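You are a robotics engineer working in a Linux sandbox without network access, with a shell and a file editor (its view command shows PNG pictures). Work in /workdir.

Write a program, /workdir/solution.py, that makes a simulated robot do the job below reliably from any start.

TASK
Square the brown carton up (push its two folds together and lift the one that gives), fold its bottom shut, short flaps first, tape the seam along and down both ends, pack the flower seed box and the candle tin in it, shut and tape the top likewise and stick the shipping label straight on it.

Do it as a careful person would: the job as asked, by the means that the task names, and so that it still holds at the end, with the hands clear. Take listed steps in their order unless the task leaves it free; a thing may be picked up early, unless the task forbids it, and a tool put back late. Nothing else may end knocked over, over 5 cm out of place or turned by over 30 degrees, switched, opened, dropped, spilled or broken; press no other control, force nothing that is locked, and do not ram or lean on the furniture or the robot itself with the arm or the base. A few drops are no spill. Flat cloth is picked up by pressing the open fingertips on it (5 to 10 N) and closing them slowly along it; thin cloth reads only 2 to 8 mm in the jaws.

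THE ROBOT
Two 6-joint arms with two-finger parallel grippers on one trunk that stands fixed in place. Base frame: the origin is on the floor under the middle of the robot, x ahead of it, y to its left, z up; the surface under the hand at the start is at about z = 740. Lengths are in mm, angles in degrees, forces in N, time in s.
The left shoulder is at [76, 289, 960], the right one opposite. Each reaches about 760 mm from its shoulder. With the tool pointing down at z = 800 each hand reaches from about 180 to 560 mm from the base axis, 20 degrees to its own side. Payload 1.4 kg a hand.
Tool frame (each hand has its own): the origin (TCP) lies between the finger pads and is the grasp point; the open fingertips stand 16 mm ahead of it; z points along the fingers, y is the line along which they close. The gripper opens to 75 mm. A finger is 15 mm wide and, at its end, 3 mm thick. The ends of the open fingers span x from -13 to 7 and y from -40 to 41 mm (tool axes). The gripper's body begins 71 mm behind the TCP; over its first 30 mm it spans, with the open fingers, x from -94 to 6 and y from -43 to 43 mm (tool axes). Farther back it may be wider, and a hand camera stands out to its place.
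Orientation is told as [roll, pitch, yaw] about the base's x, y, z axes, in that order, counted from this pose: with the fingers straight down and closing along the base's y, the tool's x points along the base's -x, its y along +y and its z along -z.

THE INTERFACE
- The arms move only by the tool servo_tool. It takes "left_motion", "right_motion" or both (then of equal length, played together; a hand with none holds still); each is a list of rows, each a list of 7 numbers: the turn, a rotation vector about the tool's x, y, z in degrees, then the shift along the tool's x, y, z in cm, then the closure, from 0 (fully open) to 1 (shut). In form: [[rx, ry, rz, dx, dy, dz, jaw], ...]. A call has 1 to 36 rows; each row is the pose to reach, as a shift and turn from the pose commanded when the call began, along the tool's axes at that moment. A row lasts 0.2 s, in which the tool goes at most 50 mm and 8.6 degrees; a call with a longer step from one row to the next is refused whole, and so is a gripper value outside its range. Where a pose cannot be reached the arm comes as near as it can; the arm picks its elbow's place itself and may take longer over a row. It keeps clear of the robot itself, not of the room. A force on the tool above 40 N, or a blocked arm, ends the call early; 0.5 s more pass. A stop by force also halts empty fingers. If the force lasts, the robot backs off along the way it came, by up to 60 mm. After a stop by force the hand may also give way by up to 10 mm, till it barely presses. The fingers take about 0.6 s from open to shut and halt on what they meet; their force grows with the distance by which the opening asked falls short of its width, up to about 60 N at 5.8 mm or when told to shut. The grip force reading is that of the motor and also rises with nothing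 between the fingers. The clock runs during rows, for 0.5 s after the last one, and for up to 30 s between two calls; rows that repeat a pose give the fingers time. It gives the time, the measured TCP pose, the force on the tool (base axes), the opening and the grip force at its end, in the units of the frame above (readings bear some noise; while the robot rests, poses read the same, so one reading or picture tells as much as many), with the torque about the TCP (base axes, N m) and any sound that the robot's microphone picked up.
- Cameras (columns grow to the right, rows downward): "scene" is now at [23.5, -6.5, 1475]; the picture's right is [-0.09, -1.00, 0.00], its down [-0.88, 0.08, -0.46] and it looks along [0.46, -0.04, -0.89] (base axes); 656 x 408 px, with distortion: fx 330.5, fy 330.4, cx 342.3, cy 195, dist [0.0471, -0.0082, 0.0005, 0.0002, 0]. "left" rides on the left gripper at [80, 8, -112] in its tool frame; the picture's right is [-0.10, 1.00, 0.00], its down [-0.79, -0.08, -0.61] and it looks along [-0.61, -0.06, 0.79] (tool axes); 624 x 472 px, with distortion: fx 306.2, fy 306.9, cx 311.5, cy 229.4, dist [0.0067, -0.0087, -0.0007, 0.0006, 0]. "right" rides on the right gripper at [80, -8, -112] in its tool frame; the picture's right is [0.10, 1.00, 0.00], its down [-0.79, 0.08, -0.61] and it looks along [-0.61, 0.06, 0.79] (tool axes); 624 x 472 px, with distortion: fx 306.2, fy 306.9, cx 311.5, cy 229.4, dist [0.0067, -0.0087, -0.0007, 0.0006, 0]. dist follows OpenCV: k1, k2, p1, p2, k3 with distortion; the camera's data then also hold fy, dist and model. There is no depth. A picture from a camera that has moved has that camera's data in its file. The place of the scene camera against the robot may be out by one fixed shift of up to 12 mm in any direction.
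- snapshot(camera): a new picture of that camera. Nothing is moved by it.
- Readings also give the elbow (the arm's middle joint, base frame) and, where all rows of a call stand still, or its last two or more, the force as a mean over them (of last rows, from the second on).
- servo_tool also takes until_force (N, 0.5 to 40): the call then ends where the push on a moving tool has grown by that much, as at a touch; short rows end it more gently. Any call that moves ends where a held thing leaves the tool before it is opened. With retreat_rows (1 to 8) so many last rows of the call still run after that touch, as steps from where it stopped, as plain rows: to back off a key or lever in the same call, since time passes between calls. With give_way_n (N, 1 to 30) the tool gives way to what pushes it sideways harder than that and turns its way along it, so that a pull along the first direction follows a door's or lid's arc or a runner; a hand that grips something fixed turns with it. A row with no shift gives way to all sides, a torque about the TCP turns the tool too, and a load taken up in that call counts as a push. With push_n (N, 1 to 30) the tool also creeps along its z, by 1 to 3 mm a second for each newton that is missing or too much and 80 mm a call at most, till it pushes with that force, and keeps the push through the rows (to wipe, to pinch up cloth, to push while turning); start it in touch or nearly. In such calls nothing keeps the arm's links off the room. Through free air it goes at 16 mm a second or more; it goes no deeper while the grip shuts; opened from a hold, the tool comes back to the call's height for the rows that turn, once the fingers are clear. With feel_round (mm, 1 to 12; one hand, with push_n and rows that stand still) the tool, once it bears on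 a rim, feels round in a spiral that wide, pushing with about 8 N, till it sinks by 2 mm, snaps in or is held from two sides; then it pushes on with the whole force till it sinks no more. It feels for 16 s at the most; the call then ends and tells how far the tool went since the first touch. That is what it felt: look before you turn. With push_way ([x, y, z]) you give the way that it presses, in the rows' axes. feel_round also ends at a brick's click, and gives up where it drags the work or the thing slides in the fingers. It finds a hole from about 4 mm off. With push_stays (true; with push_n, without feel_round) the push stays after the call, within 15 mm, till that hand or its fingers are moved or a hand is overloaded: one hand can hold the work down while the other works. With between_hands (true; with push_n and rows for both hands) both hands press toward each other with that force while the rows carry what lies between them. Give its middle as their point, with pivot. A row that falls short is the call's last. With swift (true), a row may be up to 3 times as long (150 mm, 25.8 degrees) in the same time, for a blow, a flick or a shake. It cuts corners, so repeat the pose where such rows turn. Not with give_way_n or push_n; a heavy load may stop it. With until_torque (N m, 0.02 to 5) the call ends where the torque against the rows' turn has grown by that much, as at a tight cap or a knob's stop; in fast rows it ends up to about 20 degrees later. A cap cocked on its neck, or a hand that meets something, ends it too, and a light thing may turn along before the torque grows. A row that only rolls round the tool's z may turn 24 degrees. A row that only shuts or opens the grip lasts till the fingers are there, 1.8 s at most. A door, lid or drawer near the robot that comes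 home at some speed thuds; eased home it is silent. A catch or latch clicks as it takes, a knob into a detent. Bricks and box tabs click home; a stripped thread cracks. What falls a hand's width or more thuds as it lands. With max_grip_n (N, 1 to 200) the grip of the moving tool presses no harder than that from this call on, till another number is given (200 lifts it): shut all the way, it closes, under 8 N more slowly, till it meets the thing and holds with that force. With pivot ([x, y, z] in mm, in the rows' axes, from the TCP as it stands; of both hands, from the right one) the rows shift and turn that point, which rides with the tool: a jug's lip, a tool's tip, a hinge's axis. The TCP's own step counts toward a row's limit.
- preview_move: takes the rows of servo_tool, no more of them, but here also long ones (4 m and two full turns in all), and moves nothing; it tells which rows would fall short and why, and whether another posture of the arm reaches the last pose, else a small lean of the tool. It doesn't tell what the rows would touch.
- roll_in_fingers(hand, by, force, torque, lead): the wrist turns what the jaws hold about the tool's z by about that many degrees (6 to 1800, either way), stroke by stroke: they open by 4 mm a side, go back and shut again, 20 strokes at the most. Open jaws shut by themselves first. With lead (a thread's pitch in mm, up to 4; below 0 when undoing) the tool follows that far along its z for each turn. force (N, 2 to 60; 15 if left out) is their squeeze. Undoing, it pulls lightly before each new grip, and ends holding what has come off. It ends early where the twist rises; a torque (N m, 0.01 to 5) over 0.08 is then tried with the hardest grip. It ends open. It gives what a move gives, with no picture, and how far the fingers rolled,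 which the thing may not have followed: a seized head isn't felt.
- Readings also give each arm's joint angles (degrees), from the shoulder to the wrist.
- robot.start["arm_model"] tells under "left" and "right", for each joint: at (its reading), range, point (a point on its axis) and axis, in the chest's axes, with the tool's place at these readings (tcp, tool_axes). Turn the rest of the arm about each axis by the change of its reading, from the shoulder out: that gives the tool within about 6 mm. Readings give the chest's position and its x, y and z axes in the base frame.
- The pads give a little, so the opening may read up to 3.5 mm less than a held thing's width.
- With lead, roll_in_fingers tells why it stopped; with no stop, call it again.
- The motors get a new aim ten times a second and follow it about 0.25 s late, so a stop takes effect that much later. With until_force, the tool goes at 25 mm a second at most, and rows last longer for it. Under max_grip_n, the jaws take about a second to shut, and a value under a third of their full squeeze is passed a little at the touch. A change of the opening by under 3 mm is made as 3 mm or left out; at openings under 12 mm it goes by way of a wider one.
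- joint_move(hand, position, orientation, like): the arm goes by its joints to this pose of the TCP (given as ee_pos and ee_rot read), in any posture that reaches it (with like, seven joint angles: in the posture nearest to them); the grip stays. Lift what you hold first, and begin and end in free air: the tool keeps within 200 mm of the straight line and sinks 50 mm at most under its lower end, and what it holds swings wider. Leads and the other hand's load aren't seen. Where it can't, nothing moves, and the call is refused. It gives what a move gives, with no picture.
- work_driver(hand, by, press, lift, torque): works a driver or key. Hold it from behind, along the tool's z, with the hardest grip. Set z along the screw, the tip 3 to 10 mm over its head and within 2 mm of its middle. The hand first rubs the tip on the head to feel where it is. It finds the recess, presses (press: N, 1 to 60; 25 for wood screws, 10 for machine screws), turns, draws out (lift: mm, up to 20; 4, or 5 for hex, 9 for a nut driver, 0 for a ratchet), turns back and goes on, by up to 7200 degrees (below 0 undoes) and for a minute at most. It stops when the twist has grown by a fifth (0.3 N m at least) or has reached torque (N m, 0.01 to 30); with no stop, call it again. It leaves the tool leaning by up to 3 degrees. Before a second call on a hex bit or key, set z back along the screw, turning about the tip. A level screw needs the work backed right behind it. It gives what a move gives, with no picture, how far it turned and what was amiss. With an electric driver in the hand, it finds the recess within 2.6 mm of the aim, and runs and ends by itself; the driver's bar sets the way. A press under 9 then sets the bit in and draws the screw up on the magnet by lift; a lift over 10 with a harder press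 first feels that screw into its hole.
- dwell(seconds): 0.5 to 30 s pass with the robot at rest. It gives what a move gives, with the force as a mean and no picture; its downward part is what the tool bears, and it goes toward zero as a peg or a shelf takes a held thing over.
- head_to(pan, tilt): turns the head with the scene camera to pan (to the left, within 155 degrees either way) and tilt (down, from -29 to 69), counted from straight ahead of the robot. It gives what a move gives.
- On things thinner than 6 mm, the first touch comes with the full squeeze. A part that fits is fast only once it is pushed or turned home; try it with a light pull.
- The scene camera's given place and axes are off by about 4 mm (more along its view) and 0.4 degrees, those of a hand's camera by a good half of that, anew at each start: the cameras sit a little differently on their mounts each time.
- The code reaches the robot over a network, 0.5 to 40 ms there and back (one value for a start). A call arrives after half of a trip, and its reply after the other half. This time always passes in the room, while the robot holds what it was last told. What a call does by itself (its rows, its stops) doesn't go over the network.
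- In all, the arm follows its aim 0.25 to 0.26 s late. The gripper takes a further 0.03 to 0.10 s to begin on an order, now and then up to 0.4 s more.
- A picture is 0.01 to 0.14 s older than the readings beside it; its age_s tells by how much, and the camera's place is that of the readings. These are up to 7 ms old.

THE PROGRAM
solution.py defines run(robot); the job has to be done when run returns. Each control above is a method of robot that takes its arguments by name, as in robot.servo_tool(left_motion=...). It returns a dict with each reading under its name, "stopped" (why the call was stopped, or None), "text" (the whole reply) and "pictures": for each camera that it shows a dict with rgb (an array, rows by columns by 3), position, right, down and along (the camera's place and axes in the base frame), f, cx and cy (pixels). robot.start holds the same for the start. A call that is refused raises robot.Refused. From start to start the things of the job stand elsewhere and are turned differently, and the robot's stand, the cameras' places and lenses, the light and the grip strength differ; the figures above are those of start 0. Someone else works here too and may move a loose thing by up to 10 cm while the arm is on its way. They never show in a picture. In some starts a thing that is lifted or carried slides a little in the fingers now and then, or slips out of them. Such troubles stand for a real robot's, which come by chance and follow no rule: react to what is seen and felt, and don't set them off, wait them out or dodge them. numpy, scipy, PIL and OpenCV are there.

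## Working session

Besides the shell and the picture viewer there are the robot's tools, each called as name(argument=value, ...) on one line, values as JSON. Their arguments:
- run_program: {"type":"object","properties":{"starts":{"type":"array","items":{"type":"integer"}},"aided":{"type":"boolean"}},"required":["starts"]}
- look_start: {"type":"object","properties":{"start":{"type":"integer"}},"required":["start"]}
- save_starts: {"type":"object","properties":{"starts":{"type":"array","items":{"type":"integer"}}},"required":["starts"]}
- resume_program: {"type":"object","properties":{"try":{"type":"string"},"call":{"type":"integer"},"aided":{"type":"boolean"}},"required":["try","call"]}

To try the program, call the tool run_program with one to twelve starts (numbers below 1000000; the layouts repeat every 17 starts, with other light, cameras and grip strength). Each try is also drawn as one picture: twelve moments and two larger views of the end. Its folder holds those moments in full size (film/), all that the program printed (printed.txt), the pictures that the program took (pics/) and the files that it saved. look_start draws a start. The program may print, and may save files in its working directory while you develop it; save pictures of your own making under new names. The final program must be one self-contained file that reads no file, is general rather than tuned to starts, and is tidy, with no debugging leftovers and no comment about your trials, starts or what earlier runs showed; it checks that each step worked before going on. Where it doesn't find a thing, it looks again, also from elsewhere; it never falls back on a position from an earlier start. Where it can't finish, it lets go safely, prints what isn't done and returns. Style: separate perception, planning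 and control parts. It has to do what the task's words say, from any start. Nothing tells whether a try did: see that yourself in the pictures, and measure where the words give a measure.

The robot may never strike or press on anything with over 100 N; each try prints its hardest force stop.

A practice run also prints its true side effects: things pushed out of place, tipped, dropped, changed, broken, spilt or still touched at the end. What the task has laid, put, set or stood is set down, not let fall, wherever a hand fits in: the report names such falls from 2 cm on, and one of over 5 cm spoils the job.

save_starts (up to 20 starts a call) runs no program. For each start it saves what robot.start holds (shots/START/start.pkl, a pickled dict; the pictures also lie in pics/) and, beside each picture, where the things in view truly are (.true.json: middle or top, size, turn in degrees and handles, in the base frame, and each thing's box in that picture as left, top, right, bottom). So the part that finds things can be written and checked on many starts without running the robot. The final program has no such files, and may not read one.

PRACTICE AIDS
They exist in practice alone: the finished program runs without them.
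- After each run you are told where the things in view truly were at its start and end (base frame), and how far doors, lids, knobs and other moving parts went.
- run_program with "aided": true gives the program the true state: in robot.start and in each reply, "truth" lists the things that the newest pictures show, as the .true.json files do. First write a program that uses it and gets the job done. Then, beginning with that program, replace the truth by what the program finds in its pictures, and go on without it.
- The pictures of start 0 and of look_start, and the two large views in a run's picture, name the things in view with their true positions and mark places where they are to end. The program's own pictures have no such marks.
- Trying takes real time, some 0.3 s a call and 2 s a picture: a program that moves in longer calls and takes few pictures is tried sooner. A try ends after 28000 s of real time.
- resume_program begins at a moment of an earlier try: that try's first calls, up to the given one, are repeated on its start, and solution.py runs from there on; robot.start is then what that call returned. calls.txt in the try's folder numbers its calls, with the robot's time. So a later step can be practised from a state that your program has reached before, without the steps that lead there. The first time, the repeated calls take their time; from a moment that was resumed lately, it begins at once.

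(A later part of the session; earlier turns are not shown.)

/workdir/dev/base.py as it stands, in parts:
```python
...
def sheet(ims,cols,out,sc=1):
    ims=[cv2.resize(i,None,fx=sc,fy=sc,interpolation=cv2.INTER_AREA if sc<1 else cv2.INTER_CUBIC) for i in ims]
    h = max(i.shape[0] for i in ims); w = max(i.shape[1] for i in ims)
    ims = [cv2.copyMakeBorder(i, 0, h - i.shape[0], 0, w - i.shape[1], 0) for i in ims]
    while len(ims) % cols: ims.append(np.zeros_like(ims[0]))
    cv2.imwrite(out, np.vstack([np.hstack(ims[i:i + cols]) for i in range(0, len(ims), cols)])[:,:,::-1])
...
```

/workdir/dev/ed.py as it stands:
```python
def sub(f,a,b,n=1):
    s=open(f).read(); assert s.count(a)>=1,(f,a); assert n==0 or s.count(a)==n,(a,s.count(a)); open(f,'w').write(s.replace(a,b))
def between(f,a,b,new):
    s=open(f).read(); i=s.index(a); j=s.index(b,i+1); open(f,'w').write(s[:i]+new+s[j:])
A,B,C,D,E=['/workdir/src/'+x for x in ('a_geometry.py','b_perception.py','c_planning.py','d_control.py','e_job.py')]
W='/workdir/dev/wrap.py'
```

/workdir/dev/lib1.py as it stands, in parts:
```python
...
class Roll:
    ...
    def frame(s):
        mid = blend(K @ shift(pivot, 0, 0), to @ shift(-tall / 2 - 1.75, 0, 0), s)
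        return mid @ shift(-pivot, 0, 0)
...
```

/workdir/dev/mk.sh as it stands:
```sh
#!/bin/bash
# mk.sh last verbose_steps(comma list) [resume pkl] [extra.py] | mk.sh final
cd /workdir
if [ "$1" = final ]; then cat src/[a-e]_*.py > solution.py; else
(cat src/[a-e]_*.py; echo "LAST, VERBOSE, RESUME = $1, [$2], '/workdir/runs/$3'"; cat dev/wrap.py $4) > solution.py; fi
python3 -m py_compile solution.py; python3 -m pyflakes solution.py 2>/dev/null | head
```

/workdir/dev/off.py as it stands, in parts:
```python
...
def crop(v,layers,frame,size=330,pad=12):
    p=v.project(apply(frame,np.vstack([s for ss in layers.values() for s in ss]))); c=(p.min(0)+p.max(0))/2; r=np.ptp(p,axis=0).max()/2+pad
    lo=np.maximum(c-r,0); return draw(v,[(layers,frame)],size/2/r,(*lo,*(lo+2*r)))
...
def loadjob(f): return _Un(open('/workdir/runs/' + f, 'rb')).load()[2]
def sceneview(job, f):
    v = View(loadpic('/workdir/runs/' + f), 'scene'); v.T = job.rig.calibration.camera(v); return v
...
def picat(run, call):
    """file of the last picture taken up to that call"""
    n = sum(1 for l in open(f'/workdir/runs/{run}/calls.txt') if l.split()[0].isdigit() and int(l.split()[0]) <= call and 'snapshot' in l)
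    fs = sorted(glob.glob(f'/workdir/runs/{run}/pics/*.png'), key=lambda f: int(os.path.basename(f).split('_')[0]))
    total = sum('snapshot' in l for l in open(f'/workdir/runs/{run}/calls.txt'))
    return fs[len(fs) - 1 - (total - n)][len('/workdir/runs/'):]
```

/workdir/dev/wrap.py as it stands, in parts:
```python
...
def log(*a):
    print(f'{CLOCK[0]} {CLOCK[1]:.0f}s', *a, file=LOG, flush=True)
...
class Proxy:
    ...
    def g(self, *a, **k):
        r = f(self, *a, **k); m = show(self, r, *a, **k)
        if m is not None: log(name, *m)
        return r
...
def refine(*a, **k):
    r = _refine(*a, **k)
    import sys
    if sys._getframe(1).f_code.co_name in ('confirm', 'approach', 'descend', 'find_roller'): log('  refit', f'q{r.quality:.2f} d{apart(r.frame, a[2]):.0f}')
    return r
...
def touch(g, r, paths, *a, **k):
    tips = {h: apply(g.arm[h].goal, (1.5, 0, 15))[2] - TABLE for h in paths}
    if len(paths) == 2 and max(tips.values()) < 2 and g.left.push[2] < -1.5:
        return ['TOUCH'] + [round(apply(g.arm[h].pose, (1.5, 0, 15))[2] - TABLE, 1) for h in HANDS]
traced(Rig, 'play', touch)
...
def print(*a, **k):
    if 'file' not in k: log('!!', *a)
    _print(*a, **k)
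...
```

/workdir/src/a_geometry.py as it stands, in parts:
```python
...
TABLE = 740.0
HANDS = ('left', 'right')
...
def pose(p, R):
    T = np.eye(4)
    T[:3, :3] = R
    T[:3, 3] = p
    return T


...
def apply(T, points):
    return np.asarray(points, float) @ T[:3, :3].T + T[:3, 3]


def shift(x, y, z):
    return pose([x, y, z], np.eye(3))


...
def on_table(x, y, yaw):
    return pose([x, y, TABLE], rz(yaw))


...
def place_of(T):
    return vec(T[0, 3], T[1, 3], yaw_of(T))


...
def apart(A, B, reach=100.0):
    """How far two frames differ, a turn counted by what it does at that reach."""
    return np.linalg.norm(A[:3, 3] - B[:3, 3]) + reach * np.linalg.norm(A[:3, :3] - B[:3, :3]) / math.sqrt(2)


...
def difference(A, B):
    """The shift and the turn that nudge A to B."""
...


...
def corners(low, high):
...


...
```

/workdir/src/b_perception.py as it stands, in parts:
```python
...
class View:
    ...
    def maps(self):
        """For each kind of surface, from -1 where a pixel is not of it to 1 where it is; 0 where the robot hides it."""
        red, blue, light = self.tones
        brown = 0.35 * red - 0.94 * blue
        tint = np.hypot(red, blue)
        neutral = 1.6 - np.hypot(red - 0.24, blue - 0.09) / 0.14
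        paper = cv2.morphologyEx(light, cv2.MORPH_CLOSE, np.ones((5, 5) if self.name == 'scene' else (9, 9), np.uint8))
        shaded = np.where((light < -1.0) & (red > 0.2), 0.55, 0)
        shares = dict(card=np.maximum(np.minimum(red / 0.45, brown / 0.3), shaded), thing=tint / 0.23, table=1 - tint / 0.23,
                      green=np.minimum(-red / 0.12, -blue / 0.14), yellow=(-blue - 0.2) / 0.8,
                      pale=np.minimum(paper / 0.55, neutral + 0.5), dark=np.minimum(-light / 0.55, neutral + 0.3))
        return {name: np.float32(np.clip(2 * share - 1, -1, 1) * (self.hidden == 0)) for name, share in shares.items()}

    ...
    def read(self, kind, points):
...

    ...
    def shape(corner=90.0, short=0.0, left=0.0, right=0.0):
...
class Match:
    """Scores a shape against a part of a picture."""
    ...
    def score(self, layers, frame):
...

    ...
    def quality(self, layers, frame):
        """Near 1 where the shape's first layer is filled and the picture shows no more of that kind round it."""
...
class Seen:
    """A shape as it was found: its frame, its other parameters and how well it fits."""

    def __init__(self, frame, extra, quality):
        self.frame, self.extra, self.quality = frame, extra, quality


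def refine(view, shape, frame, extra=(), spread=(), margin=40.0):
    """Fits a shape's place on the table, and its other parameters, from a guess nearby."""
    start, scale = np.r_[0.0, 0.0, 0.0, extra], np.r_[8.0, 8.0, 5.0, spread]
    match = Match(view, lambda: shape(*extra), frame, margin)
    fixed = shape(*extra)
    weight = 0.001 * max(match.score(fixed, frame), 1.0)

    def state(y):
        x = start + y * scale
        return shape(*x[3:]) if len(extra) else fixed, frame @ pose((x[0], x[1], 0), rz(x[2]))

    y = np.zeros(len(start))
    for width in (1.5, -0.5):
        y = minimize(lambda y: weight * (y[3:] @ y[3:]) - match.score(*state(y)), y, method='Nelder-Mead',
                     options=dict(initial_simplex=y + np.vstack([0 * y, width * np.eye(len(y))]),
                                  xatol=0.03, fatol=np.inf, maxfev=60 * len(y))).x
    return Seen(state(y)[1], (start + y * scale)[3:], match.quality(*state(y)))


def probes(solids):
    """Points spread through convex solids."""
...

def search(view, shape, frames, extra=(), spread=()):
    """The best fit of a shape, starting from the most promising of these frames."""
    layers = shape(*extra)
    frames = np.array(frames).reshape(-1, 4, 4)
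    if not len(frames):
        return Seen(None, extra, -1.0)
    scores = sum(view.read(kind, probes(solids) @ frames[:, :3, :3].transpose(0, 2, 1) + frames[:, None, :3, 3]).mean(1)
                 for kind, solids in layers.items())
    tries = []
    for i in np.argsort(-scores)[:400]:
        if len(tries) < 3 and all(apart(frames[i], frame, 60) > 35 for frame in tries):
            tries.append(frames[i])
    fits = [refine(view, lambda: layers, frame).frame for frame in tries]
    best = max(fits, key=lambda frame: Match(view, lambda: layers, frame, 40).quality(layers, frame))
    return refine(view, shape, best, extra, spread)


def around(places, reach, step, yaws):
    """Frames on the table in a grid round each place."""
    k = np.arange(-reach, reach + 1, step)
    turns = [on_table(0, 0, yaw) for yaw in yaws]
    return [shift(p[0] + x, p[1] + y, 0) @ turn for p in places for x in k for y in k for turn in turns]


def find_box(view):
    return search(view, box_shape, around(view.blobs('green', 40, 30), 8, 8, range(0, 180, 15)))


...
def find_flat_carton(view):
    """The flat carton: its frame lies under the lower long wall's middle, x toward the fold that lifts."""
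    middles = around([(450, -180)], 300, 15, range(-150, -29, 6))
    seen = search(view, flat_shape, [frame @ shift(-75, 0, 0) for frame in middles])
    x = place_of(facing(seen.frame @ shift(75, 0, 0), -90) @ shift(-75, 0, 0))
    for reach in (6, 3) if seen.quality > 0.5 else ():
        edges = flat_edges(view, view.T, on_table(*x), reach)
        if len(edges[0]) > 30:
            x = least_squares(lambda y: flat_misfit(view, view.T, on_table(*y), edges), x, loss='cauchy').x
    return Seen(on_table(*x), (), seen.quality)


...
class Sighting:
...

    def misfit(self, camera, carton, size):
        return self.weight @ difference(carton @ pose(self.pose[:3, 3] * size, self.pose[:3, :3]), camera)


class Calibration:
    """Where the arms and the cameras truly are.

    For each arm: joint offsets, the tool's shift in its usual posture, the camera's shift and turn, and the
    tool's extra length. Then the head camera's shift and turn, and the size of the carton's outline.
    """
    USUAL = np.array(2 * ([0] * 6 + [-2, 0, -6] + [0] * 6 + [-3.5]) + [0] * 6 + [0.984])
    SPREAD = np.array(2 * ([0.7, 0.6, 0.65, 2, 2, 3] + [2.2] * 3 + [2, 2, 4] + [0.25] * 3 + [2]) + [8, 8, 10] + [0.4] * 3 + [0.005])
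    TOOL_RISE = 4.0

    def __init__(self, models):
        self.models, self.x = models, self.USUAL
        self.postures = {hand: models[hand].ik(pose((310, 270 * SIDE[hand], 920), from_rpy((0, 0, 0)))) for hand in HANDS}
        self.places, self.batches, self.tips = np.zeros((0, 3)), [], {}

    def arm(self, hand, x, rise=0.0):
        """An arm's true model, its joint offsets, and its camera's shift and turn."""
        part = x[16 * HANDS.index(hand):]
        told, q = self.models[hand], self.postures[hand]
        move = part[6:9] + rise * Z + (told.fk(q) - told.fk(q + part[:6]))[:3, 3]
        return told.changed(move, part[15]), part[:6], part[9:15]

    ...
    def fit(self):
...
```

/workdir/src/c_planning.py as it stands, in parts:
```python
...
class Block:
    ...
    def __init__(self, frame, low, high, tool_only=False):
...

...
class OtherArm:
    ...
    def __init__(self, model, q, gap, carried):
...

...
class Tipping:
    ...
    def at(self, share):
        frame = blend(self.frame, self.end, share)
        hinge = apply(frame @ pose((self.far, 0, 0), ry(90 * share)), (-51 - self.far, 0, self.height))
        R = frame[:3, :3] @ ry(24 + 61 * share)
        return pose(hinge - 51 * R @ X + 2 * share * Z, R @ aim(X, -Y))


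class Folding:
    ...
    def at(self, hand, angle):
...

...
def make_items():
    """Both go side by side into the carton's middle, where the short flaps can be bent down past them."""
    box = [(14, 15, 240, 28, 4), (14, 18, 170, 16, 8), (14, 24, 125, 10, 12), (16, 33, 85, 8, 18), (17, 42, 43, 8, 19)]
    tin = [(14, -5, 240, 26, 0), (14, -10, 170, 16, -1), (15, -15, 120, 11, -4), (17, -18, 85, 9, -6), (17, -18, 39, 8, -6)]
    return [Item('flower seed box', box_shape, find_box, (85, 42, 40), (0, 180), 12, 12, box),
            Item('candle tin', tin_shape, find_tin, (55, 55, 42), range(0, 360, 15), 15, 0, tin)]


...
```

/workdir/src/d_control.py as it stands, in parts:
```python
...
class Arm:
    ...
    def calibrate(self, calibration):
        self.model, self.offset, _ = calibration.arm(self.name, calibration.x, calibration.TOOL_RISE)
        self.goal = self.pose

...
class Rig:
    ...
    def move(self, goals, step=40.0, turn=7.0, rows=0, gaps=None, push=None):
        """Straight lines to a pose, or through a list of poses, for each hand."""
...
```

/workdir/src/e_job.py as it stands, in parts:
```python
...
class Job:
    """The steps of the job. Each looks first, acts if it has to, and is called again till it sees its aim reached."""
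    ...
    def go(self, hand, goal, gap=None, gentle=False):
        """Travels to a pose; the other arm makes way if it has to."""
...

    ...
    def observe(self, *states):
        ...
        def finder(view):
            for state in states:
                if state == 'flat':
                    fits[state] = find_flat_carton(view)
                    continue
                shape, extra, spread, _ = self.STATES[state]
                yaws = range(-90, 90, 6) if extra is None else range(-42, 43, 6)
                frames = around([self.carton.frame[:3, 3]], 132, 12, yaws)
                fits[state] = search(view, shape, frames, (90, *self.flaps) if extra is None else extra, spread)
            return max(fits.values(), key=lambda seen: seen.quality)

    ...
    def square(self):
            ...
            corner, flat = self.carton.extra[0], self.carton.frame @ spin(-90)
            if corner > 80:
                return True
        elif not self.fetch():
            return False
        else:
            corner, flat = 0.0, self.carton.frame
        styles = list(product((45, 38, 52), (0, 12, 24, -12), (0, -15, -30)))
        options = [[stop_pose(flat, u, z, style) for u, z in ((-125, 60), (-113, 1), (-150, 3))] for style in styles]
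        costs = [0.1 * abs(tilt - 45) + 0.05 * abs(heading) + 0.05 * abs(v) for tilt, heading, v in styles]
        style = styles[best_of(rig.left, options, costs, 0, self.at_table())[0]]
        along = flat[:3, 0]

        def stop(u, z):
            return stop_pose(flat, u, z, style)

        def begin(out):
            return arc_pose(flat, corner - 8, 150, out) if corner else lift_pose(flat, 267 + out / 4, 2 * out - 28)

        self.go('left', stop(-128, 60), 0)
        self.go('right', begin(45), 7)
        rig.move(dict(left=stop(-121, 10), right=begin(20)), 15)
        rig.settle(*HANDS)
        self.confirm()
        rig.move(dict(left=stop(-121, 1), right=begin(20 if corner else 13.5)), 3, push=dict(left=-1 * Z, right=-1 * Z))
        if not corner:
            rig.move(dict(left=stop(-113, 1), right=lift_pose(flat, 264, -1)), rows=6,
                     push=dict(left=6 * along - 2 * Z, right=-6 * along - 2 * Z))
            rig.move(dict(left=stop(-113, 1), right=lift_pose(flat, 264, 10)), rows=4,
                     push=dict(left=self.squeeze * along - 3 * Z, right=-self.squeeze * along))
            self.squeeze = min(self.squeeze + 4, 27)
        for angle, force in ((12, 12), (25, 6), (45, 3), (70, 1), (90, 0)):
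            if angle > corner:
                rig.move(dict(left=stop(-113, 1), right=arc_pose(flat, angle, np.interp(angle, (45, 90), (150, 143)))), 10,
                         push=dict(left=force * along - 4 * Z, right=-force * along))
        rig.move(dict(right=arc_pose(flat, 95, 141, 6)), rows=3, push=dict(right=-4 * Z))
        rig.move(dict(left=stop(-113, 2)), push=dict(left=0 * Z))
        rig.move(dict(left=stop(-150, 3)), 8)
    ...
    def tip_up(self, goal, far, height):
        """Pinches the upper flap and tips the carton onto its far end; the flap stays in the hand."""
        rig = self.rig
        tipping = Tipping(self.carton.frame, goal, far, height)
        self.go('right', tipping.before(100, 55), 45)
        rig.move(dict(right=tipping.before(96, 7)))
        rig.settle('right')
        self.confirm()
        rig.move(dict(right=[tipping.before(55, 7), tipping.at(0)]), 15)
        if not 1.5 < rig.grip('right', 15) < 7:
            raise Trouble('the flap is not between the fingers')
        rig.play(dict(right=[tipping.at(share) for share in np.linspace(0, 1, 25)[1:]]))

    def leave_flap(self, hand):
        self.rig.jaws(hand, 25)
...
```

```bash
cd /workdir; python3 - <<'E'
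exec(open('dev/ed.py').read())
sub(B,'''    def misfit(self, camera, carton, size):
        return self.weight @ difference(carton @ pose(self.pose[:3, 3] * size, self.pose[:3, :3]), camera)
''','''    def misfit(self, camera, carton, gain):
        place = self.pose[:3, 3] if self.name == 'scene' else 250 * Z + gain * (self.pose[:3, 3] - 250 * Z)
        return self.weight @ difference(carton @ pose(place, self.pose[:3, :3]), camera)
''')
sub(B,"and the size of the carton's outline.","and the share of the hands' moves that is read.")
sub(B,"[-2, 0, -6]","[-2, 0, -2]")
sub(B,"    TOOL_RISE = 4.0\n","")
sub(B,"def arm(self, hand, x, rise=0.0):","def arm(self, hand, x):")
sub(B," + rise * Z","")
sub(D,", calibration.TOOL_RISE","")
sub(B,"np.clip(2 * share - 1, -1, 1)","np.clip(5 * share - 2.5, -1, 1)")
between(B,'def search(','def around(','''def promise(view, layers, frames):
    """A quick score of a shape in each of many frames."""
    return sum(view.read(kind, probes(solids) @ frames[:, :3, :3].transpose(0, 2, 1) + frames[:, None, :3, 3]).mean(1)
               for kind, solids in layers.items())


def search(view, shape, frames):
    """The best fit of a shape, starting from the most promising of these frames."""
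    layers, frames = shape(), np.array(frames).reshape(-1, 4, 4)
    if not len(frames):
        return Seen(None, (), -1.0)
    tries = []
    for i in np.argsort(-promise(view, layers, frames))[:400]:
        if len(tries) < 3 and all(apart(frames[i], frame, 60) > 35 for frame in tries):
            tries.append(frames[i])
    best = max((refine(view, shape, frame) for frame in tries), key=lambda seen: seen.quality)
    return refine(view, shape, best.frame)


''')
sub(B,'''def find_box(view):''','''def find_carton(view, shape, near, yaws, extra, spread):
    """The opened carton near a frame; its outlines at different yaws are alike, so several are fitted."""
    layers = shape(*extra)
    match = Match(view, lambda: layers, near, 200)
    tries = []
    for yaw in yaws:
        frames = np.array(around([near[:3, 3]], 156, 12, [yaw]))
        tries.append(max(frames[np.argsort(-promise(view, layers, frames))[:15]], key=lambda frame: match.score(layers, frame)))
    tries = sorted(tries, key=lambda frame: -match.score(layers, frame))[:3]
    fits = [refine(view, shape, refine(view, lambda: layers, frame).frame, extra, spread) for frame in tries]
    best = max(fits, key=lambda seen: match.score(shape(*seen.extra), seen.frame))
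    return refine(view, shape, best.frame, best.extra, spread)


def find_box(view):''')
sub(E,'''                yaws = range(-90, 90, 6) if extra is None else range(-42, 43, 6)
                frames = around([self.carton.frame[:3, 3]], 132, 12, yaws)
                fits[state] = search(view, shape, frames, (90, *self.flaps) if extra is None else extra, spread)
''','''                yaws, extra = (range(-120, 60, 12), (90, *self.flaps)) if extra is None else (range(-48, 49, 12), extra)
                fits[state] = find_carton(view, shape, self.carton.frame, yaws, extra, spread)
''')
E
cat > tmp/t.py <<'E'
exec(open('dev/off.py').read())
import re
def fix(j):
    c=j.rig.calibration; c.tips={}; c.x=c.x.copy(); c.x[[8,24]]+=4; c.fit(); return j
ims=[]
for run,st,cases in (('071_start17',8,[(241,'lying',0),(261,'inverted',0),(274,'inverted',0)]),('071_start21',9,[(263,'inverted',0),(362,'inverted',1)]),('071_start18',9,[(426,'inverted',0),(515,'inverted',1),(598,'inverted',2),(808,'tumbled',0),(832,'upright',0),(916,'upright',0),(996,'upright',1),(1044,'upright',0),(1529,'upright',3)])):
    j=fix(loadjob(f'{run}/state{st}.pkl')); L=open(f'runs/{run}/log.txt').read()
    for call,state,fl in cases:
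        v=sceneview(j,picat(run,call)); out=[]; t=time.time()
        x,y,yaw=map(float,re.search(rf'\n{call} \S+ +pic .*c\[(-?\d+), (-?\d+), \d+\] y(-?\d+)',L).groups())
        T=on_table(x,y,yaw)@shift(0,dict(inverted=76.5,upright=-76.5,tumbled=0,lying=0)[state],0)
        for s in [state,dict(lying='inverted',inverted='lying',tumbled='inverted',upright='tumbled')[state]]:
            sh,ex,sp,_=Job.STATES[s]; ys,ex=(range(-120,60,12),(90,*[(0,0,0),(88,0,0),(88,50,50),(88,90,90)][fl])) if ex is None else (range(-48,49,12),ex)
            r=find_carton(v,sh,j.places.bottom_across,ys,ex,sp); out.append(r)
        print(call,state,place_of(out[0].frame),place_of(T),out[0].extra.round(),[round(r.quality,2) for r in out],round(time.time()-t,1))
        if call in (916,): ims.append(crop(v,dict(card=[corners((-51,-75,47),(51,75,47))]),T,500,30))
        if call in (832,598): print('   ',[(place_of(r.frame),round(r.quality,2)) for r in (f(v) for f in (find_box,find_tin,find_gun,find_feeder))])
sheet(ims,1,'tmp/a.png')
E
python3 tmp/t.py
```

```text
241 lying [401.9 -96.7  14.8] [400. -99. -75.] [91.] [np.float64(0.94), np.float64(0.86)] 2.9
261 inverted [430.2 -99.6 -88. ] [428.5 -85.3 -88. ] [79. -0. -1. -2.] [np.float64(0.82), np.float64(0.71)] 3.1
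274 inverted [ 345.5   25.5 -104.6] [ 342.2   16.5 -104. ] [ 89.   4.   2. -18.] [np.float64(0.77), np.float64(0.63)] 2.7
263 inverted [ 443.9 -105.7  -90.2] [ 441.5 -106.   -90. ] [91.  4.  6. -0.] [np.float64(0.92), np.float64(0.78)] 2.7
362 inverted [ 398.9 -127.9  -90. ] [ 397.5 -126.   -90. ] [89. 86.  3. -2.] [np.float64(0.89), np.float64(0.85)] 2.1
426 inverted [ 456.2 -104.3  -87.5] [ 455.5 -102.3  -88. ] [89.  4.  4. -1.] [np.float64(0.89), np.float64(0.77)] 3.1
515 inverted [ 397.7 -117.6  -89.5] [ 399.5 -114.   -90. ] [87. 88.  2. -0.] [np.float64(0.94), np.float64(0.86)] 2.4
598 inverted [ 430.1 -125.4    0.1] [ 434.  -124.5 -180. ] [90. 77. 49. 52.] [np.float64(0.93), np.float64(0.54)] 2.5
    [(array([381.6, 199.7,   0.5]), np.float64(0.73)), (array([536.1, 157.1,   8.4]), np.float64(0.83)), (array([ 516.6, -595.3,   10.5]), np.float64(0.73)), (array([670.3,  46.2, -25.2]), np.float64(0.92))]
808 tumbled [ 473.6 -125.4    0. ] [472. -47. -89.] [] [np.float64(0.9), np.float64(0.83)] 1.9
832 upright [388.5 -74.5 -89.9] [391.5 -73.  -90. ] [92.  2.  3.  1.] [np.float64(0.94), np.float64(0.58)] 2.2
    [(array([381.4, 199.4,   1. ]), np.float64(0.73)), (array([536. , 156.8,  12.9]), np.float64(0.84)), (array([ 515.3, -594.5,   11. ]), np.float64(0.74)), (array([670.2,  46.6, -25.5]), np.float64(0.91))]
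916 upright [388.5 -74.5 -90. ] [390.5 -73.  -90. ] [92.  2.  3.  1.] [np.float64(0.82), np.float64(0.46)] 2.1
996 upright [ 438.1 -120.6    8.5] [ 444.  -119.4 -171. ] [93. 87. -4.  3.] [np.float64(0.89), np.float64(0.68)] 2.0
1044 upright [ 436.6 -123.3    8.8] [ 441.7 -121.7 -170. ] [93. 40. -1. 12.] [np.float64(0.88), np.float64(0.6)] 2.0
1529 upright [ 439.7 -114.8    5.9] [ 444.  -113.9 -174. ] [92. 88. 81. 86.] [np.float64(0.68), np.float64(0.39)] 2.1
```

View /workdir/tmp/a.png

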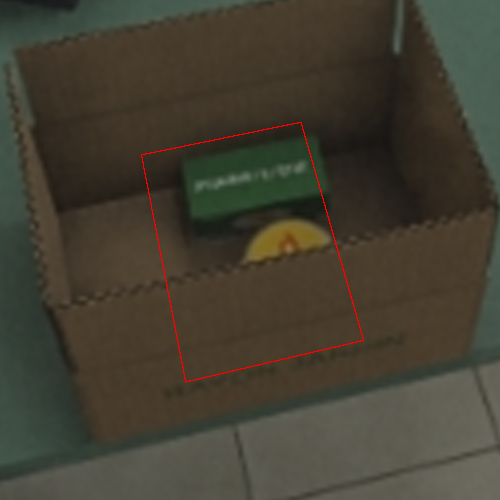

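```bash
cd /workdir; python3 - <<'E'
exec(open('dev/ed.py').read())
sub(B,'''    def __init__(self, frame, extra, quality):
        self.frame, self.extra, self.quality = frame, extra, quality
''','''    def __init__(self, frame, extra, quality, pixels=0.0):
        self.frame, self.extra, self.quality, self.pixels = frame, extra, quality, pixels
''')
sub(B,"its frame, its other parameters and how well it fits.","its frame, its other parameters, how well it fits and how many pixels it explains.")
sub(B,"match.quality(*state(y)))\n","match.quality(*state(y)), match.score(*state(y)) / match.zoom ** 2)\n")
sub(B,"key=lambda seen: match.score(shape(*seen.extra), seen.frame))","key=lambda seen: seen.pixels)")
sub(B,"return Seen(on_table(*x), (), seen.quality)","return Seen(on_table(*x), (), seen.quality, seen.pixels)")
sub(E,"return max(fits.values(), key=lambda seen: seen.quality)","return fits[max(states, key=lambda state: fits[state].pixels * (1.01 if state == self.state else 1))]")
sub(C,"(0, 180), 12, 12, box)","(0, 180), 12, 19, box)")
sub(C,"2 * share * Z, R @ aim","np.interp(share, (0, 0.3, 0.6), (0, 2, 10)) * Z, R @ aim")
sub(E,'''np.linspace(0, 1, 25)[1:]]))
''','''np.linspace(0, 1, 25)[1:]]))
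        rig.move(dict(right=shift(0, 0, -8) @ tipping.at(1)), 3)
''')
sub(E,"self.go('left', stop(-128, 60), 0)","self.go('left', stop(-132, 60), 0)")
sub(E,"stop(-121, 10)","stop(-127, 12)")
sub(E,"rig.move(dict(left=stop(-121, 1), right=begin(20 if corner else 13.5)), 3, push=dict(left=-1 * Z, right=-1 * Z))","rig.move(dict(left=stop(-127, 0), right=begin(20 if corner else 13.5)), 3, push=dict(left=-2 * Z, right=-1 * Z))")
sub(E,"left=6 * along - 2 * Z","left=6 * along - 4 * Z")
sub(E,"left=self.squeeze * along - 3 * Z","left=self.squeeze * (along - 0.35 * Z)")
sub(E,"((-125, 60), (-113, 1)","((-132, 60), (-113, 1)")
sub(W,"[round(apply(g.arm[h].pose, (1.5, 0, 15))[2] - TABLE, 1) for h in HANDS]","[(apply(g.arm[h].pose, (1.5, 0, 15)) - apply(g.arm[h].goal, (1.5, 0, 15)) * (1, 1, 0) - TABLE * Z) for h in HANDS]")
E
dev/mk.sh 17 ""
```

```text
(no output)
```

run_program(starts=[17,21,23,19,30], aided=true)

```text
start 17: the program ran to its end; ended at 1276 s after 1247 calls; force stops 0; side effects: none; picture: runs/072_start17/film.png
truly, at the start (base frame, mm): brown carton middle [381.0, -168.0, 742.0], turned -89.0 degrees; flower seed box middle [248.0, -14.0, 760.0], turned 103.0 degrees; brown carton inside top [337.0, -169.0, 818.0], turned -89.0 degrees; candle tin middle [320.0, 88.0, 761.0], turned -126.0 degrees; shipping label middle [522.0, 143.0, 815.0], turned -114.0 degrees; brown carton left bottom flap middle [296.0, -135.0, 748.0], turned to 0.0 degrees (shut 90.0, open 0.0); brown carton front bottom flap middle [292.0, -170.0, 742.0], turned to 0.0 degrees (shut 90.0, open 0.0); brown carton left wall middle [381.0, -133.0, 748.0], turned to 2.0 degrees (shut 90.0, open 0.0); brown carton left top flap middle [466.0,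 -132.0, 748.0], turned to 0.0 degrees (shut 90.0, open 0.0); brown carton back bottom flap middle [295.0, -320.0, 751.0], turned to 0.0 degrees (shut 90.0, open 0.0); brown carton front top flap middle [470.0, -167.0, 742.0], turned to 0.0 degrees (shut 90.0, open 0.0); brown carton back wall middle [384.0, -318.0, 751.0], turned to 178.0 degrees (shut 90.0, open 0.0); brown carton back top flap middle [473.0, -317.0, 751.0], turned to 0.0 degrees (shut 90.0, open 0.0); label feeder middle [546.0, 132.0, 777.0], turned -114.0 degrees; spare tape roll middle [335.0, 405.0, 764.0], turned -90.0 degrees; green tape gun middle [359.0, -524.0, 769.0], turned 16.0 degrees
truly, at the end (base frame, mm): shipping label middle [404.0, -76.0, 845.0], turned -76.0 degrees; green tape gun middle [357.0, -522.0, 769.0], turned 17.0 degrees; spare tape roll middle [335.0, 405.0, 764.0], turned -90.0 degrees; spare tape roll middle [415.0, -705.0, 764.0], turned -90.0 degrees; spare printer roll middle [555.0, 375.0, 780.0], turned -90.0 degrees; label feeder middle [546.0, 132.0, 777.0], turned -114.0 degrees; brown carton right wall middle [306.0, -139.0, 792.0], turned to 88.2 degrees (shut 90.0, open 0.0); brown carton right top flap middle [343.0, -129.0, 839.0], turned to 90.0 degrees (shut 90.0, open 0.0); brown carton back wall middle [395.0, -39.0, 792.0], turned to 91.8 degrees (shut 90.0, open 0.0)
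truly, parts that move: brown carton left bottom flap turns from 90 (shut) to 0 (open) degrees: 0 at the start, 0 to 143.5 on the way, 89.7 at the end; brown carton front bottom flap turns from 90 (shut) to 0 (open) degrees: 0 at the start, -0.8 to 90.3 on the way, 90 at the end; brown carton left wall turns from 90 (shut) to 0 (open) degrees: 2 at the start, 2 to 135 on the way, 88.2 at the end; brown carton left top flap turns from 90 (shut) to 0 (open) degrees: 0 at the start, 0 to 149.4 on the way, 90.7 at the end; brown carton back bottom flap turns from 90 (shut) to 0 (open) degrees: 0 at the start, -11.8 to 90.3 on the way, 90 at the end; brown carton front top flap turns from 90 (shut) to 0 (open) degrees: 0 at the start, 0 to 90.4 on the way, 90.2 at the end; brown carton back wall turns from 90 (shut) to 0 (open) degrees: 178 at the start, 45 to 178 on the way, 91.8 at the end; brown carton back top flap turns from 90 (shut) to 0 (open) degrees: 0 at the start, -4.2 to 90.3 on the way, 90.3 at the end
[0:0] [1:6] [2:52] [3:52] [4:93] [5:130] [6:156] [7:202] [8:255] [9:275] [10:429] [11:599] [12:663] trouble: the flower seed box does not go in
[13:761] [14:807] [15:969] [16:1139] end [1247, 1276.3]

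start 21: the program ran to its end; ended at 1308 s after 1275 calls; force stops 0; side effects: none; picture: runs/072_start21/film.png
truly, at the start (base frame, mm): brown carton middle [399.0, -160.0, 742.0], turned -95.0 degrees; flower seed box middle [315.0, 69.0, 760.0], turned 167.0 degrees; brown carton inside top [355.0, -156.0, 818.0], turned -95.0 degrees; candle tin middle [388.0, 216.0, 761.0], turned 12.0 degrees; shipping label middle [567.0, 91.0, 815.0], turned -122.0 degrees; brown carton back bottom flap middle [297.0, -301.0, 751.0], turned to 0.0 degrees (shut 90.0, open 0.0); brown carton front bottom flap middle [311.0, -152.0, 742.0], turned to 0.0 degrees (shut 90.0, open 0.0); brown carton left bottom flap middle [318.0, -117.0, 748.0], turned to 0.0 degrees (shut 90.0, open 0.0); brown carton back wall middle [385.0, -310.0, 751.0], turned to 178.0 degrees (shut 90.0, open 0.0); brown carton left wall middle [402.0, -125.0, 748.0], turned to 2.0 degrees (shut 90.0, open 0.0); brown carton back top flap middle [473.0, -318.0, 751.0], turned to 0.0 degrees (shut 90.0, open 0.0); brown carton front top flap middle [488.0, -169.0, 742.0], turned to 0.0 degrees (shut 90.0, open 0.0); brown carton left top flap middle [487.0, -133.0, 748.0], turned to 0.0 degrees (shut 90.0, open 0.0); spare tape roll middle [385.0, 355.0, 764.0], turned -90.0 degrees; label feeder middle [589.0, 77.0, 777.0], turned -122.0 degrees; green tape gun middle [468.0, -521.0, 769.0], turned 5.0 degrees
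truly, at the end (base frame, mm): shipping label middle [423.0, -83.0, 845.0], turned -78.0 degrees; spare tape roll middle [385.0, 355.0, 764.0], turned -90.0 degrees; green tape gun middle [471.0, -522.0, 769.0], turned 6.0 degrees; spare tape roll middle [465.0, -755.0, 764.0], turned -90.0 degrees; brown carton back wall middle [403.0, -40.0, 792.0], turned to 91.6 degrees (shut 90.0, open 0.0); brown carton right wall middle [311.0, -138.0, 792.0], turned to 88.4 degrees (shut 90.0, open 0.0); brown carton right top flap middle [349.0, -129.0, 839.0], turned to 90.0 degrees (shut 90.0, open 0.0); spare printer roll middle [605.0, 325.0, 780.0], turned -90.0 degrees
truly, parts that move: brown carton back bottom flap turns from 90 (shut) to 0 (open) degrees: 0 at the start, -13.3 to 90.3 on the way, 90 at the end; brown carton front bottom flap turns from 90 (shut) to 0 (open) degrees: 0 at the start, -0.4 to 90.3 on the way, 90 at the end; brown carton left bottom flap turns from 90 (shut) to 0 (open) degrees: 0 at the start, 0 to 143.8 on the way, 89.7 at the end; brown carton back wall turns from 90 (shut) to 0 (open) degrees: 178 at the start, 45 to 178 on the way, 91.6 at the end; brown carton left wall turns from 90 (shut) to 0 (open) degrees: 2 at the start, 2 to 135 on the way, 88.4 at the end; brown carton back top flap turns from 90 (shut) to 0 (open) degrees: 0 at the start, -2.6 to 90.3 on the way, 90.3 at the end; brown carton front top flap turns from 90 (shut) to 0 (open) degrees: 0 at the start, -0.2 to 90.3 on the way, 90.2 at the end; brown carton left top flap turns from 90 (shut) to 0 (open) degrees: 0 at the start, 0 to 146.2 on the way, 90 at the end
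[0:0] [1:6] [2:51] [3:51] [4:84] [5:84] [6:136] [7:183] [8:236] [9:258] [10:440] [11:718] [12:784] [13:824] [14:862] [15:1006] [16:1170] end [1275, 1307.6]

start 23: the program ran to its end; ended at 1201 s after 1126 calls; force stops 0; side effects: none; picture: runs/072_start23/film.png
truly, at the start (base frame, mm): brown carton middle [407.0, -192.0, 742.0], turned -107.0 degrees; flower seed box middle [256.0, -60.0, 760.0], turned -85.0 degrees; brown carton inside top [365.0, -178.0, 818.0], turned -107.0 degrees; candle tin middle [313.0, 134.0, 761.0], turned 113.0 degrees; shipping label middle [433.0, 127.0, 815.0], turned -54.0 degrees; brown carton left bottom flap middle [337.0, -133.0, 748.0], turned to 0.0 degrees (shut 90.0, open 0.0); brown carton front bottom flap middle [322.0, -165.0, 742.0], turned to 0.0 degrees (shut 90.0, open 0.0); brown carton left wall middle [418.0, -158.0, 748.0], turned to 2.0 degrees (shut 90.0, open 0.0); label feeder middle [454.0, 143.0, 777.0], turned -54.0 degrees; brown carton back bottom flap middle [278.0, -308.0, 751.0], turned to 0.0 degrees (shut 90.0, open 0.0); brown carton back wall middle [363.0, -335.0, 751.0], turned to 178.0 degrees (shut 90.0, open 0.0); brown carton left top flap middle [499.0, -183.0, 748.0], turned to 0.0 degrees (shut 90.0, open 0.0); brown carton front top flap middle [492.0, -218.0, 742.0], turned to 0.0 degrees (shut 90.0, open 0.0); brown carton back top flap middle [448.0, -361.0, 751.0], turned to 0.0 degrees (shut 90.0, open 0.0); spare tape roll middle [385.0, 305.0, 764.0], turned -90.0 degrees; leaflet middle [711.0, -185.0, 873.0], turned -95.0 degrees
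truly, at the end (base frame, mm): shipping label middle [412.0, -80.0, 845.0], turned -76.0 degrees; spare tape roll middle [386.0, 306.0, 764.0], turned -91.0 degrees; label feeder middle [454.0, 143.0, 777.0], turned -54.0 degrees; green tape gun middle [513.0, -520.0, 769.0], turned 12.0 degrees; brown carton back wall middle [401.0, -37.0, 792.0], turned to 91.7 degrees (shut 90.0, open 0.0); brown carton right wall middle [312.0, -137.0, 792.0], turned to 88.3 degrees (shut 90.0, open 0.0); brown carton right top flap middle [349.0, -127.0, 839.0], turned to 90.0 degrees (shut 90.0, open 0.0); spare printer roll middle [605.0, 275.0, 780.0], turned -90.0 degrees; spare tape roll middle [465.0, -805.0, 764.0], turned -90.0 degrees; brown carton back top flap middle [410.0, -74.0, 843.0], turned to 90.3 degrees (shut 90.0, open 0.0)
truly, parts that move: brown carton left bottom flap turns from 90 (shut) to 0 (open) degrees: 0 at the start, 0 to 144.5 on the way, 89.7 at the end; brown carton front bottom flap turns from 90 (shut) to 0 (open) degrees: 0 at the start, -1 to 90.3 on the way, 90 at the end; brown carton left wall turns from 90 (shut) to 0 (open) degrees: 2 at the start, 2 to 135 on the way, 88.3 at the end; brown carton back bottom flap turns from 90 (shut) to 0 (open) degrees: 0 at the start, -11.2 to 90.3 on the way, 90 at the end; brown carton back wall turns from 90 (shut) to 0 (open) degrees: 178 at the start, 45 to 178 on the way, 91.7 at the end; brown carton left top flap turns from 90 (shut) to 0 (open) degrees: 0 at the start, 0 to 148.7 on the way, 90.3 at the end; brown carton front top flap turns from 90 (shut) to 0 (open) degrees: 0 at the start, -1.1 to 90.3 on the way, 90.2 at the end; brown carton back top flap turns from 90 (shut) to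 0 (open) degrees: 0 at the start, -1 to 90.3 on the way, 90.3 at the end
[0:0] [1:6] [2:54] [3:54] [4:89] [5:89] [6:89] [7:133] [8:186] [9:210] [10:388] [11:560] [12:624] [13:668] [14:708] [15:852] [16:1023] end [1126, 1200.6]

start 19: the program ran to its end; ended at 595 s after 514 calls; force stops 0; side effects: none; picture: runs/072_start19/film.png
truly, at the start (base frame, mm): brown carton middle [465.0, -229.0, 742.0], turned -93.0 degrees; flower seed box middle [363.0, 52.0, 760.0], turned -86.0 degrees; brown carton inside top [421.0, -227.0, 818.0], turned -93.0 degrees; candle tin middle [465.0, 140.0, 761.0], turned -118.0 degrees; shipping label middle [617.0, 58.0, 815.0], turned -114.0 degrees; brown carton left bottom flap middle [382.0, -190.0, 748.0], turned to 0.0 degrees (shut 90.0, open 0.0); brown carton front bottom flap middle [377.0, -225.0, 742.0], turned to 0.0 degrees (shut 90.0, open 0.0); brown carton left wall middle [467.0, -194.0, 748.0], turned to 2.0 degrees (shut 90.0, open 0.0); brown carton back bottom flap middle [370.0, -375.0, 751.0], turned to 0.0 degrees (shut 90.0, open 0.0); spare tape roll middle [435.0, 255.0, 764.0], turned -90.0 degrees; brown carton back wall middle [459.0, -379.0, 751.0], turned to 178.0 degrees (shut 90.0, open 0.0); brown carton left top flap middle [552.0, -198.0, 748.0], turned to 0.0 degrees (shut 90.0, open 0.0); brown carton front top flap middle [554.0, -233.0, 742.0], turned to 0.0 degrees (shut 90.0, open 0.0); brown carton back top flap middle [548.0, -383.0, 751.0], turned to 0.0 degrees (shut 90.0, open 0.0); label feeder middle [641.0, 48.0, 777.0], turned -114.0 degrees
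truly, at the end (base frame, mm): brown carton middle [420.0, -53.0, 866.0], turned -179.0 degrees; flower seed box middle [323.0, 219.0, 760.0], turned -1.0 degrees; brown carton inside top [422.0, -130.0, 911.0], turned -179.0 degrees; candle tin middle [465.0, 140.0, 761.0], turned -118.0 degrees; shipping label middle [617.0, 58.0, 815.0], turned -114.0 degrees; spare tape roll middle [435.0, 255.0, 764.0], turned -90.0 degrees; brown carton back wall middle [422.0, -206.0, 866.0], turned to 91.0 degrees (shut 90.0, open 0.0); brown carton back bottom flap middle [421.0, -176.0, 940.0], turned to 52.9 degrees (shut 90.0, open 0.0); brown carton right wall middle [309.0, -132.0, 866.0], turned to 89.0 degrees (shut 90.0, open 0.0); brown carton right bottom flap middle [347.0, -132.0, 914.0], turned to 88.5 degrees (shut 90.0, open 0.0); brown carton back top flap middle [422.0, -206.0, 778.0], turned to 0.6 degrees (shut 90.0, open 0.0); brown carton front bottom flap middle [421.0, -83.0, 940.0], turned to 52.9 degrees (shut 90.0, open 0.0)
truly, parts that move: brown carton left bottom flap turns from 90 (shut) to 0 (open) degrees: 0 at the start, 0 to 146.7 on the way, 89 at the end; brown carton front bottom flap turns from 90 (shut) to 0 (open) degrees: 0 at the start, -0.8 to 90.3 on the way, 52.9 at the end; brown carton left wall turns from 90 (shut) to 0 (open) degrees: 2 at the start, 2 to 135 on the way, 89 at the end; brown carton back bottom flap turns from 90 (shut) to 0 (open) degrees: 0 at the start, -10.3 to 90.3 on the way, 52.9 at the end; brown carton back wall turns from 90 (shut) to 0 (open) degrees: 178 at the start, 45 to 178 on the way, 91 at the end; brown carton left top flap turns from 90 (shut) to 0 (open) degrees: 0 at the start, 0 to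 3.4 on the way, 1.3 at the end; brown carton front top flap turns from 90 (shut) to 0 (open) degrees: 0 at the start, 0 to 5.2 on the way, 0.9 at the end; brown carton back top flap turns from 90 (shut) to 0 (open) degrees: 0 at the start, -0.2 to 0.8 on the way, 0.6 at the end
[0:0] [1:6] [2:51] [3:51] [4:84] [5:84] [6:106] [7:151] [8:204] [9:230] [10:384] trouble: the right hand is held up by something
trouble: the right hand is held up by something
trouble: the right hand is held up by something
trouble: the right hand is held up by something
trouble: the right hand is held up by something
not done: tape the bottom

start 30: the program ran to its end; ended at 380 s after 287 calls; force stops 0; side effects: none; picture: runs/072_start30/film.png
truly, at the start (base frame, mm): brown carton middle [389.0, -217.0, 742.0], turned -100.0 degrees; flower seed box middle [335.0, -7.0, 760.0], turned 78.0 degrees; brown carton inside top [345.0, -209.0, 818.0], turned -100.0 degrees; candle tin middle [301.0, 100.0, 761.0], turned -118.0 degrees; shipping label middle [536.0, 24.0, 815.0], turned -104.0 degrees; brown carton front bottom flap middle [301.0, -201.0, 742.0], turned to 0.0 degrees (shut 90.0, open 0.0); brown carton left bottom flap middle [312.0, -167.0, 748.0], turned to 0.0 degrees (shut 90.0, open 0.0); brown carton left wall middle [395.0, -182.0, 748.0], turned to 2.0 degrees (shut 90.0, open 0.0); brown carton back bottom flap middle [275.0, -348.0, 751.0], turned to 0.0 degrees (shut 90.0, open 0.0); brown carton back wall middle [362.0, -364.0, 751.0], turned to 178.0 degrees (shut 90.0, open 0.0); brown carton left top flap middle [479.0, -197.0, 748.0], turned to 0.0 degrees (shut 90.0, open 0.0); spare tape roll middle [385.0, 255.0,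 764.0], turned -90.0 degrees; brown carton front top flap middle [476.0, -232.0, 742.0], turned to 0.0 degrees (shut 90.0, open 0.0); brown carton back top flap middle [450.0, -380.0, 751.0], turned to 0.0 degrees (shut 90.0, open 0.0); label feeder middle [561.0, 18.0, 777.0], turned -104.0 degrees; leaflet middle [674.0, -318.0, 873.0], turned -101.0 degrees
truly, at the end (base frame, mm): brown carton middle [356.0, -159.0, 742.0], turned -91.0 degrees; flower seed box middle [402.0, 140.0, 760.0], turned -180.0 degrees; brown carton inside top [312.0, -159.0, 818.0], turned -91.0 degrees; candle tin middle [284.0, 202.0, 761.0], turned 98.0 degrees; shipping label middle [536.0, 24.0, 815.0], turned -104.0 degrees; spare tape roll middle [385.0, 255.0, 764.0], turned -90.0 degrees; brown carton right bottom flap middle [270.0, -267.0, 819.0], turned to -0.4 degrees (shut 90.0, open 0.0); brown carton right wall middle [354.0, -268.0, 819.0], turned to 92.5 degrees (shut 90.0, open 0.0); brown carton right top flap middle [439.0, -269.0, 819.0], turned to 0.0 degrees (shut 90.0, open 0.0); brown carton back bottom flap middle [268.0, -151.0, 895.0], turned to 0.0 degrees (shut 90.0, open 0.0); brown carton left bottom flap middle [274.0, -43.0, 819.0], turned to 0.6 degrees (shut 90.0, open 0.0); green tape gun middle [486.0, -664.0, 769.0], turned -12.0 degrees; brown carton back wall middle [357.0, -153.0, 895.0], turned to 87.5 degrees (shut 90.0, open 0.0); brown carton left wall middle [359.0, -44.0, 819.0], turned to 92.5 degrees (shut 90.0, open 0.0); brown carton front bottom flap middle [268.0, -158.0, 743.0], turned to 1.3 degrees (shut 90.0, open 0.0)
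truly, parts that move: brown carton front bottom flap turns from 90 (shut) to 0 (open) degrees: 0 at the start, 0 to 2.6 on the way, 1.3 at the end; brown carton left bottom flap turns from 90 (shut) to 0 (open) degrees: 0 at the start, 0 to 0.6 on the way, 0.6 at the end; brown carton left wall turns from 90 (shut) to 0 (open) degrees: 2 at the start, 2 to 135 on the way, 92.5 at the end; brown carton back bottom flap turns from 90 (shut) to 0 (open) degrees: 0 at the start, 0 to 0 on the way, 0 at the end; brown carton back wall turns from 90 (shut) to 0 (open) degrees: 178 at the start, 45 to 178 on the way, 87.5 at the end; brown carton left top flap turns from 90 (shut) to 0 (open) degrees: 0 at the start, 0 to 15.3 on the way, 4.5 at the end; brown carton front top flap turns from 90 (shut) to 0 (open) degrees: 0 at the start, 0 to 0.2 on the way, 0.2 at the end; brown carton back top flap turns from 90 (shut) to 0 (open) degrees: 0 at the start, -9.8 to 0 on the way, -1.3 at the end
[0:0] [1:6] [2:49] [3:49] [4:84] [5:127] [6:153] [7:200] [8:253] trouble: the right arm has no free way
trouble: the right arm has no free way
trouble: the right arm has no free way
trouble: the right arm has no free way
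trouble: the right arm has no free way
not done: stand it bottom up
```

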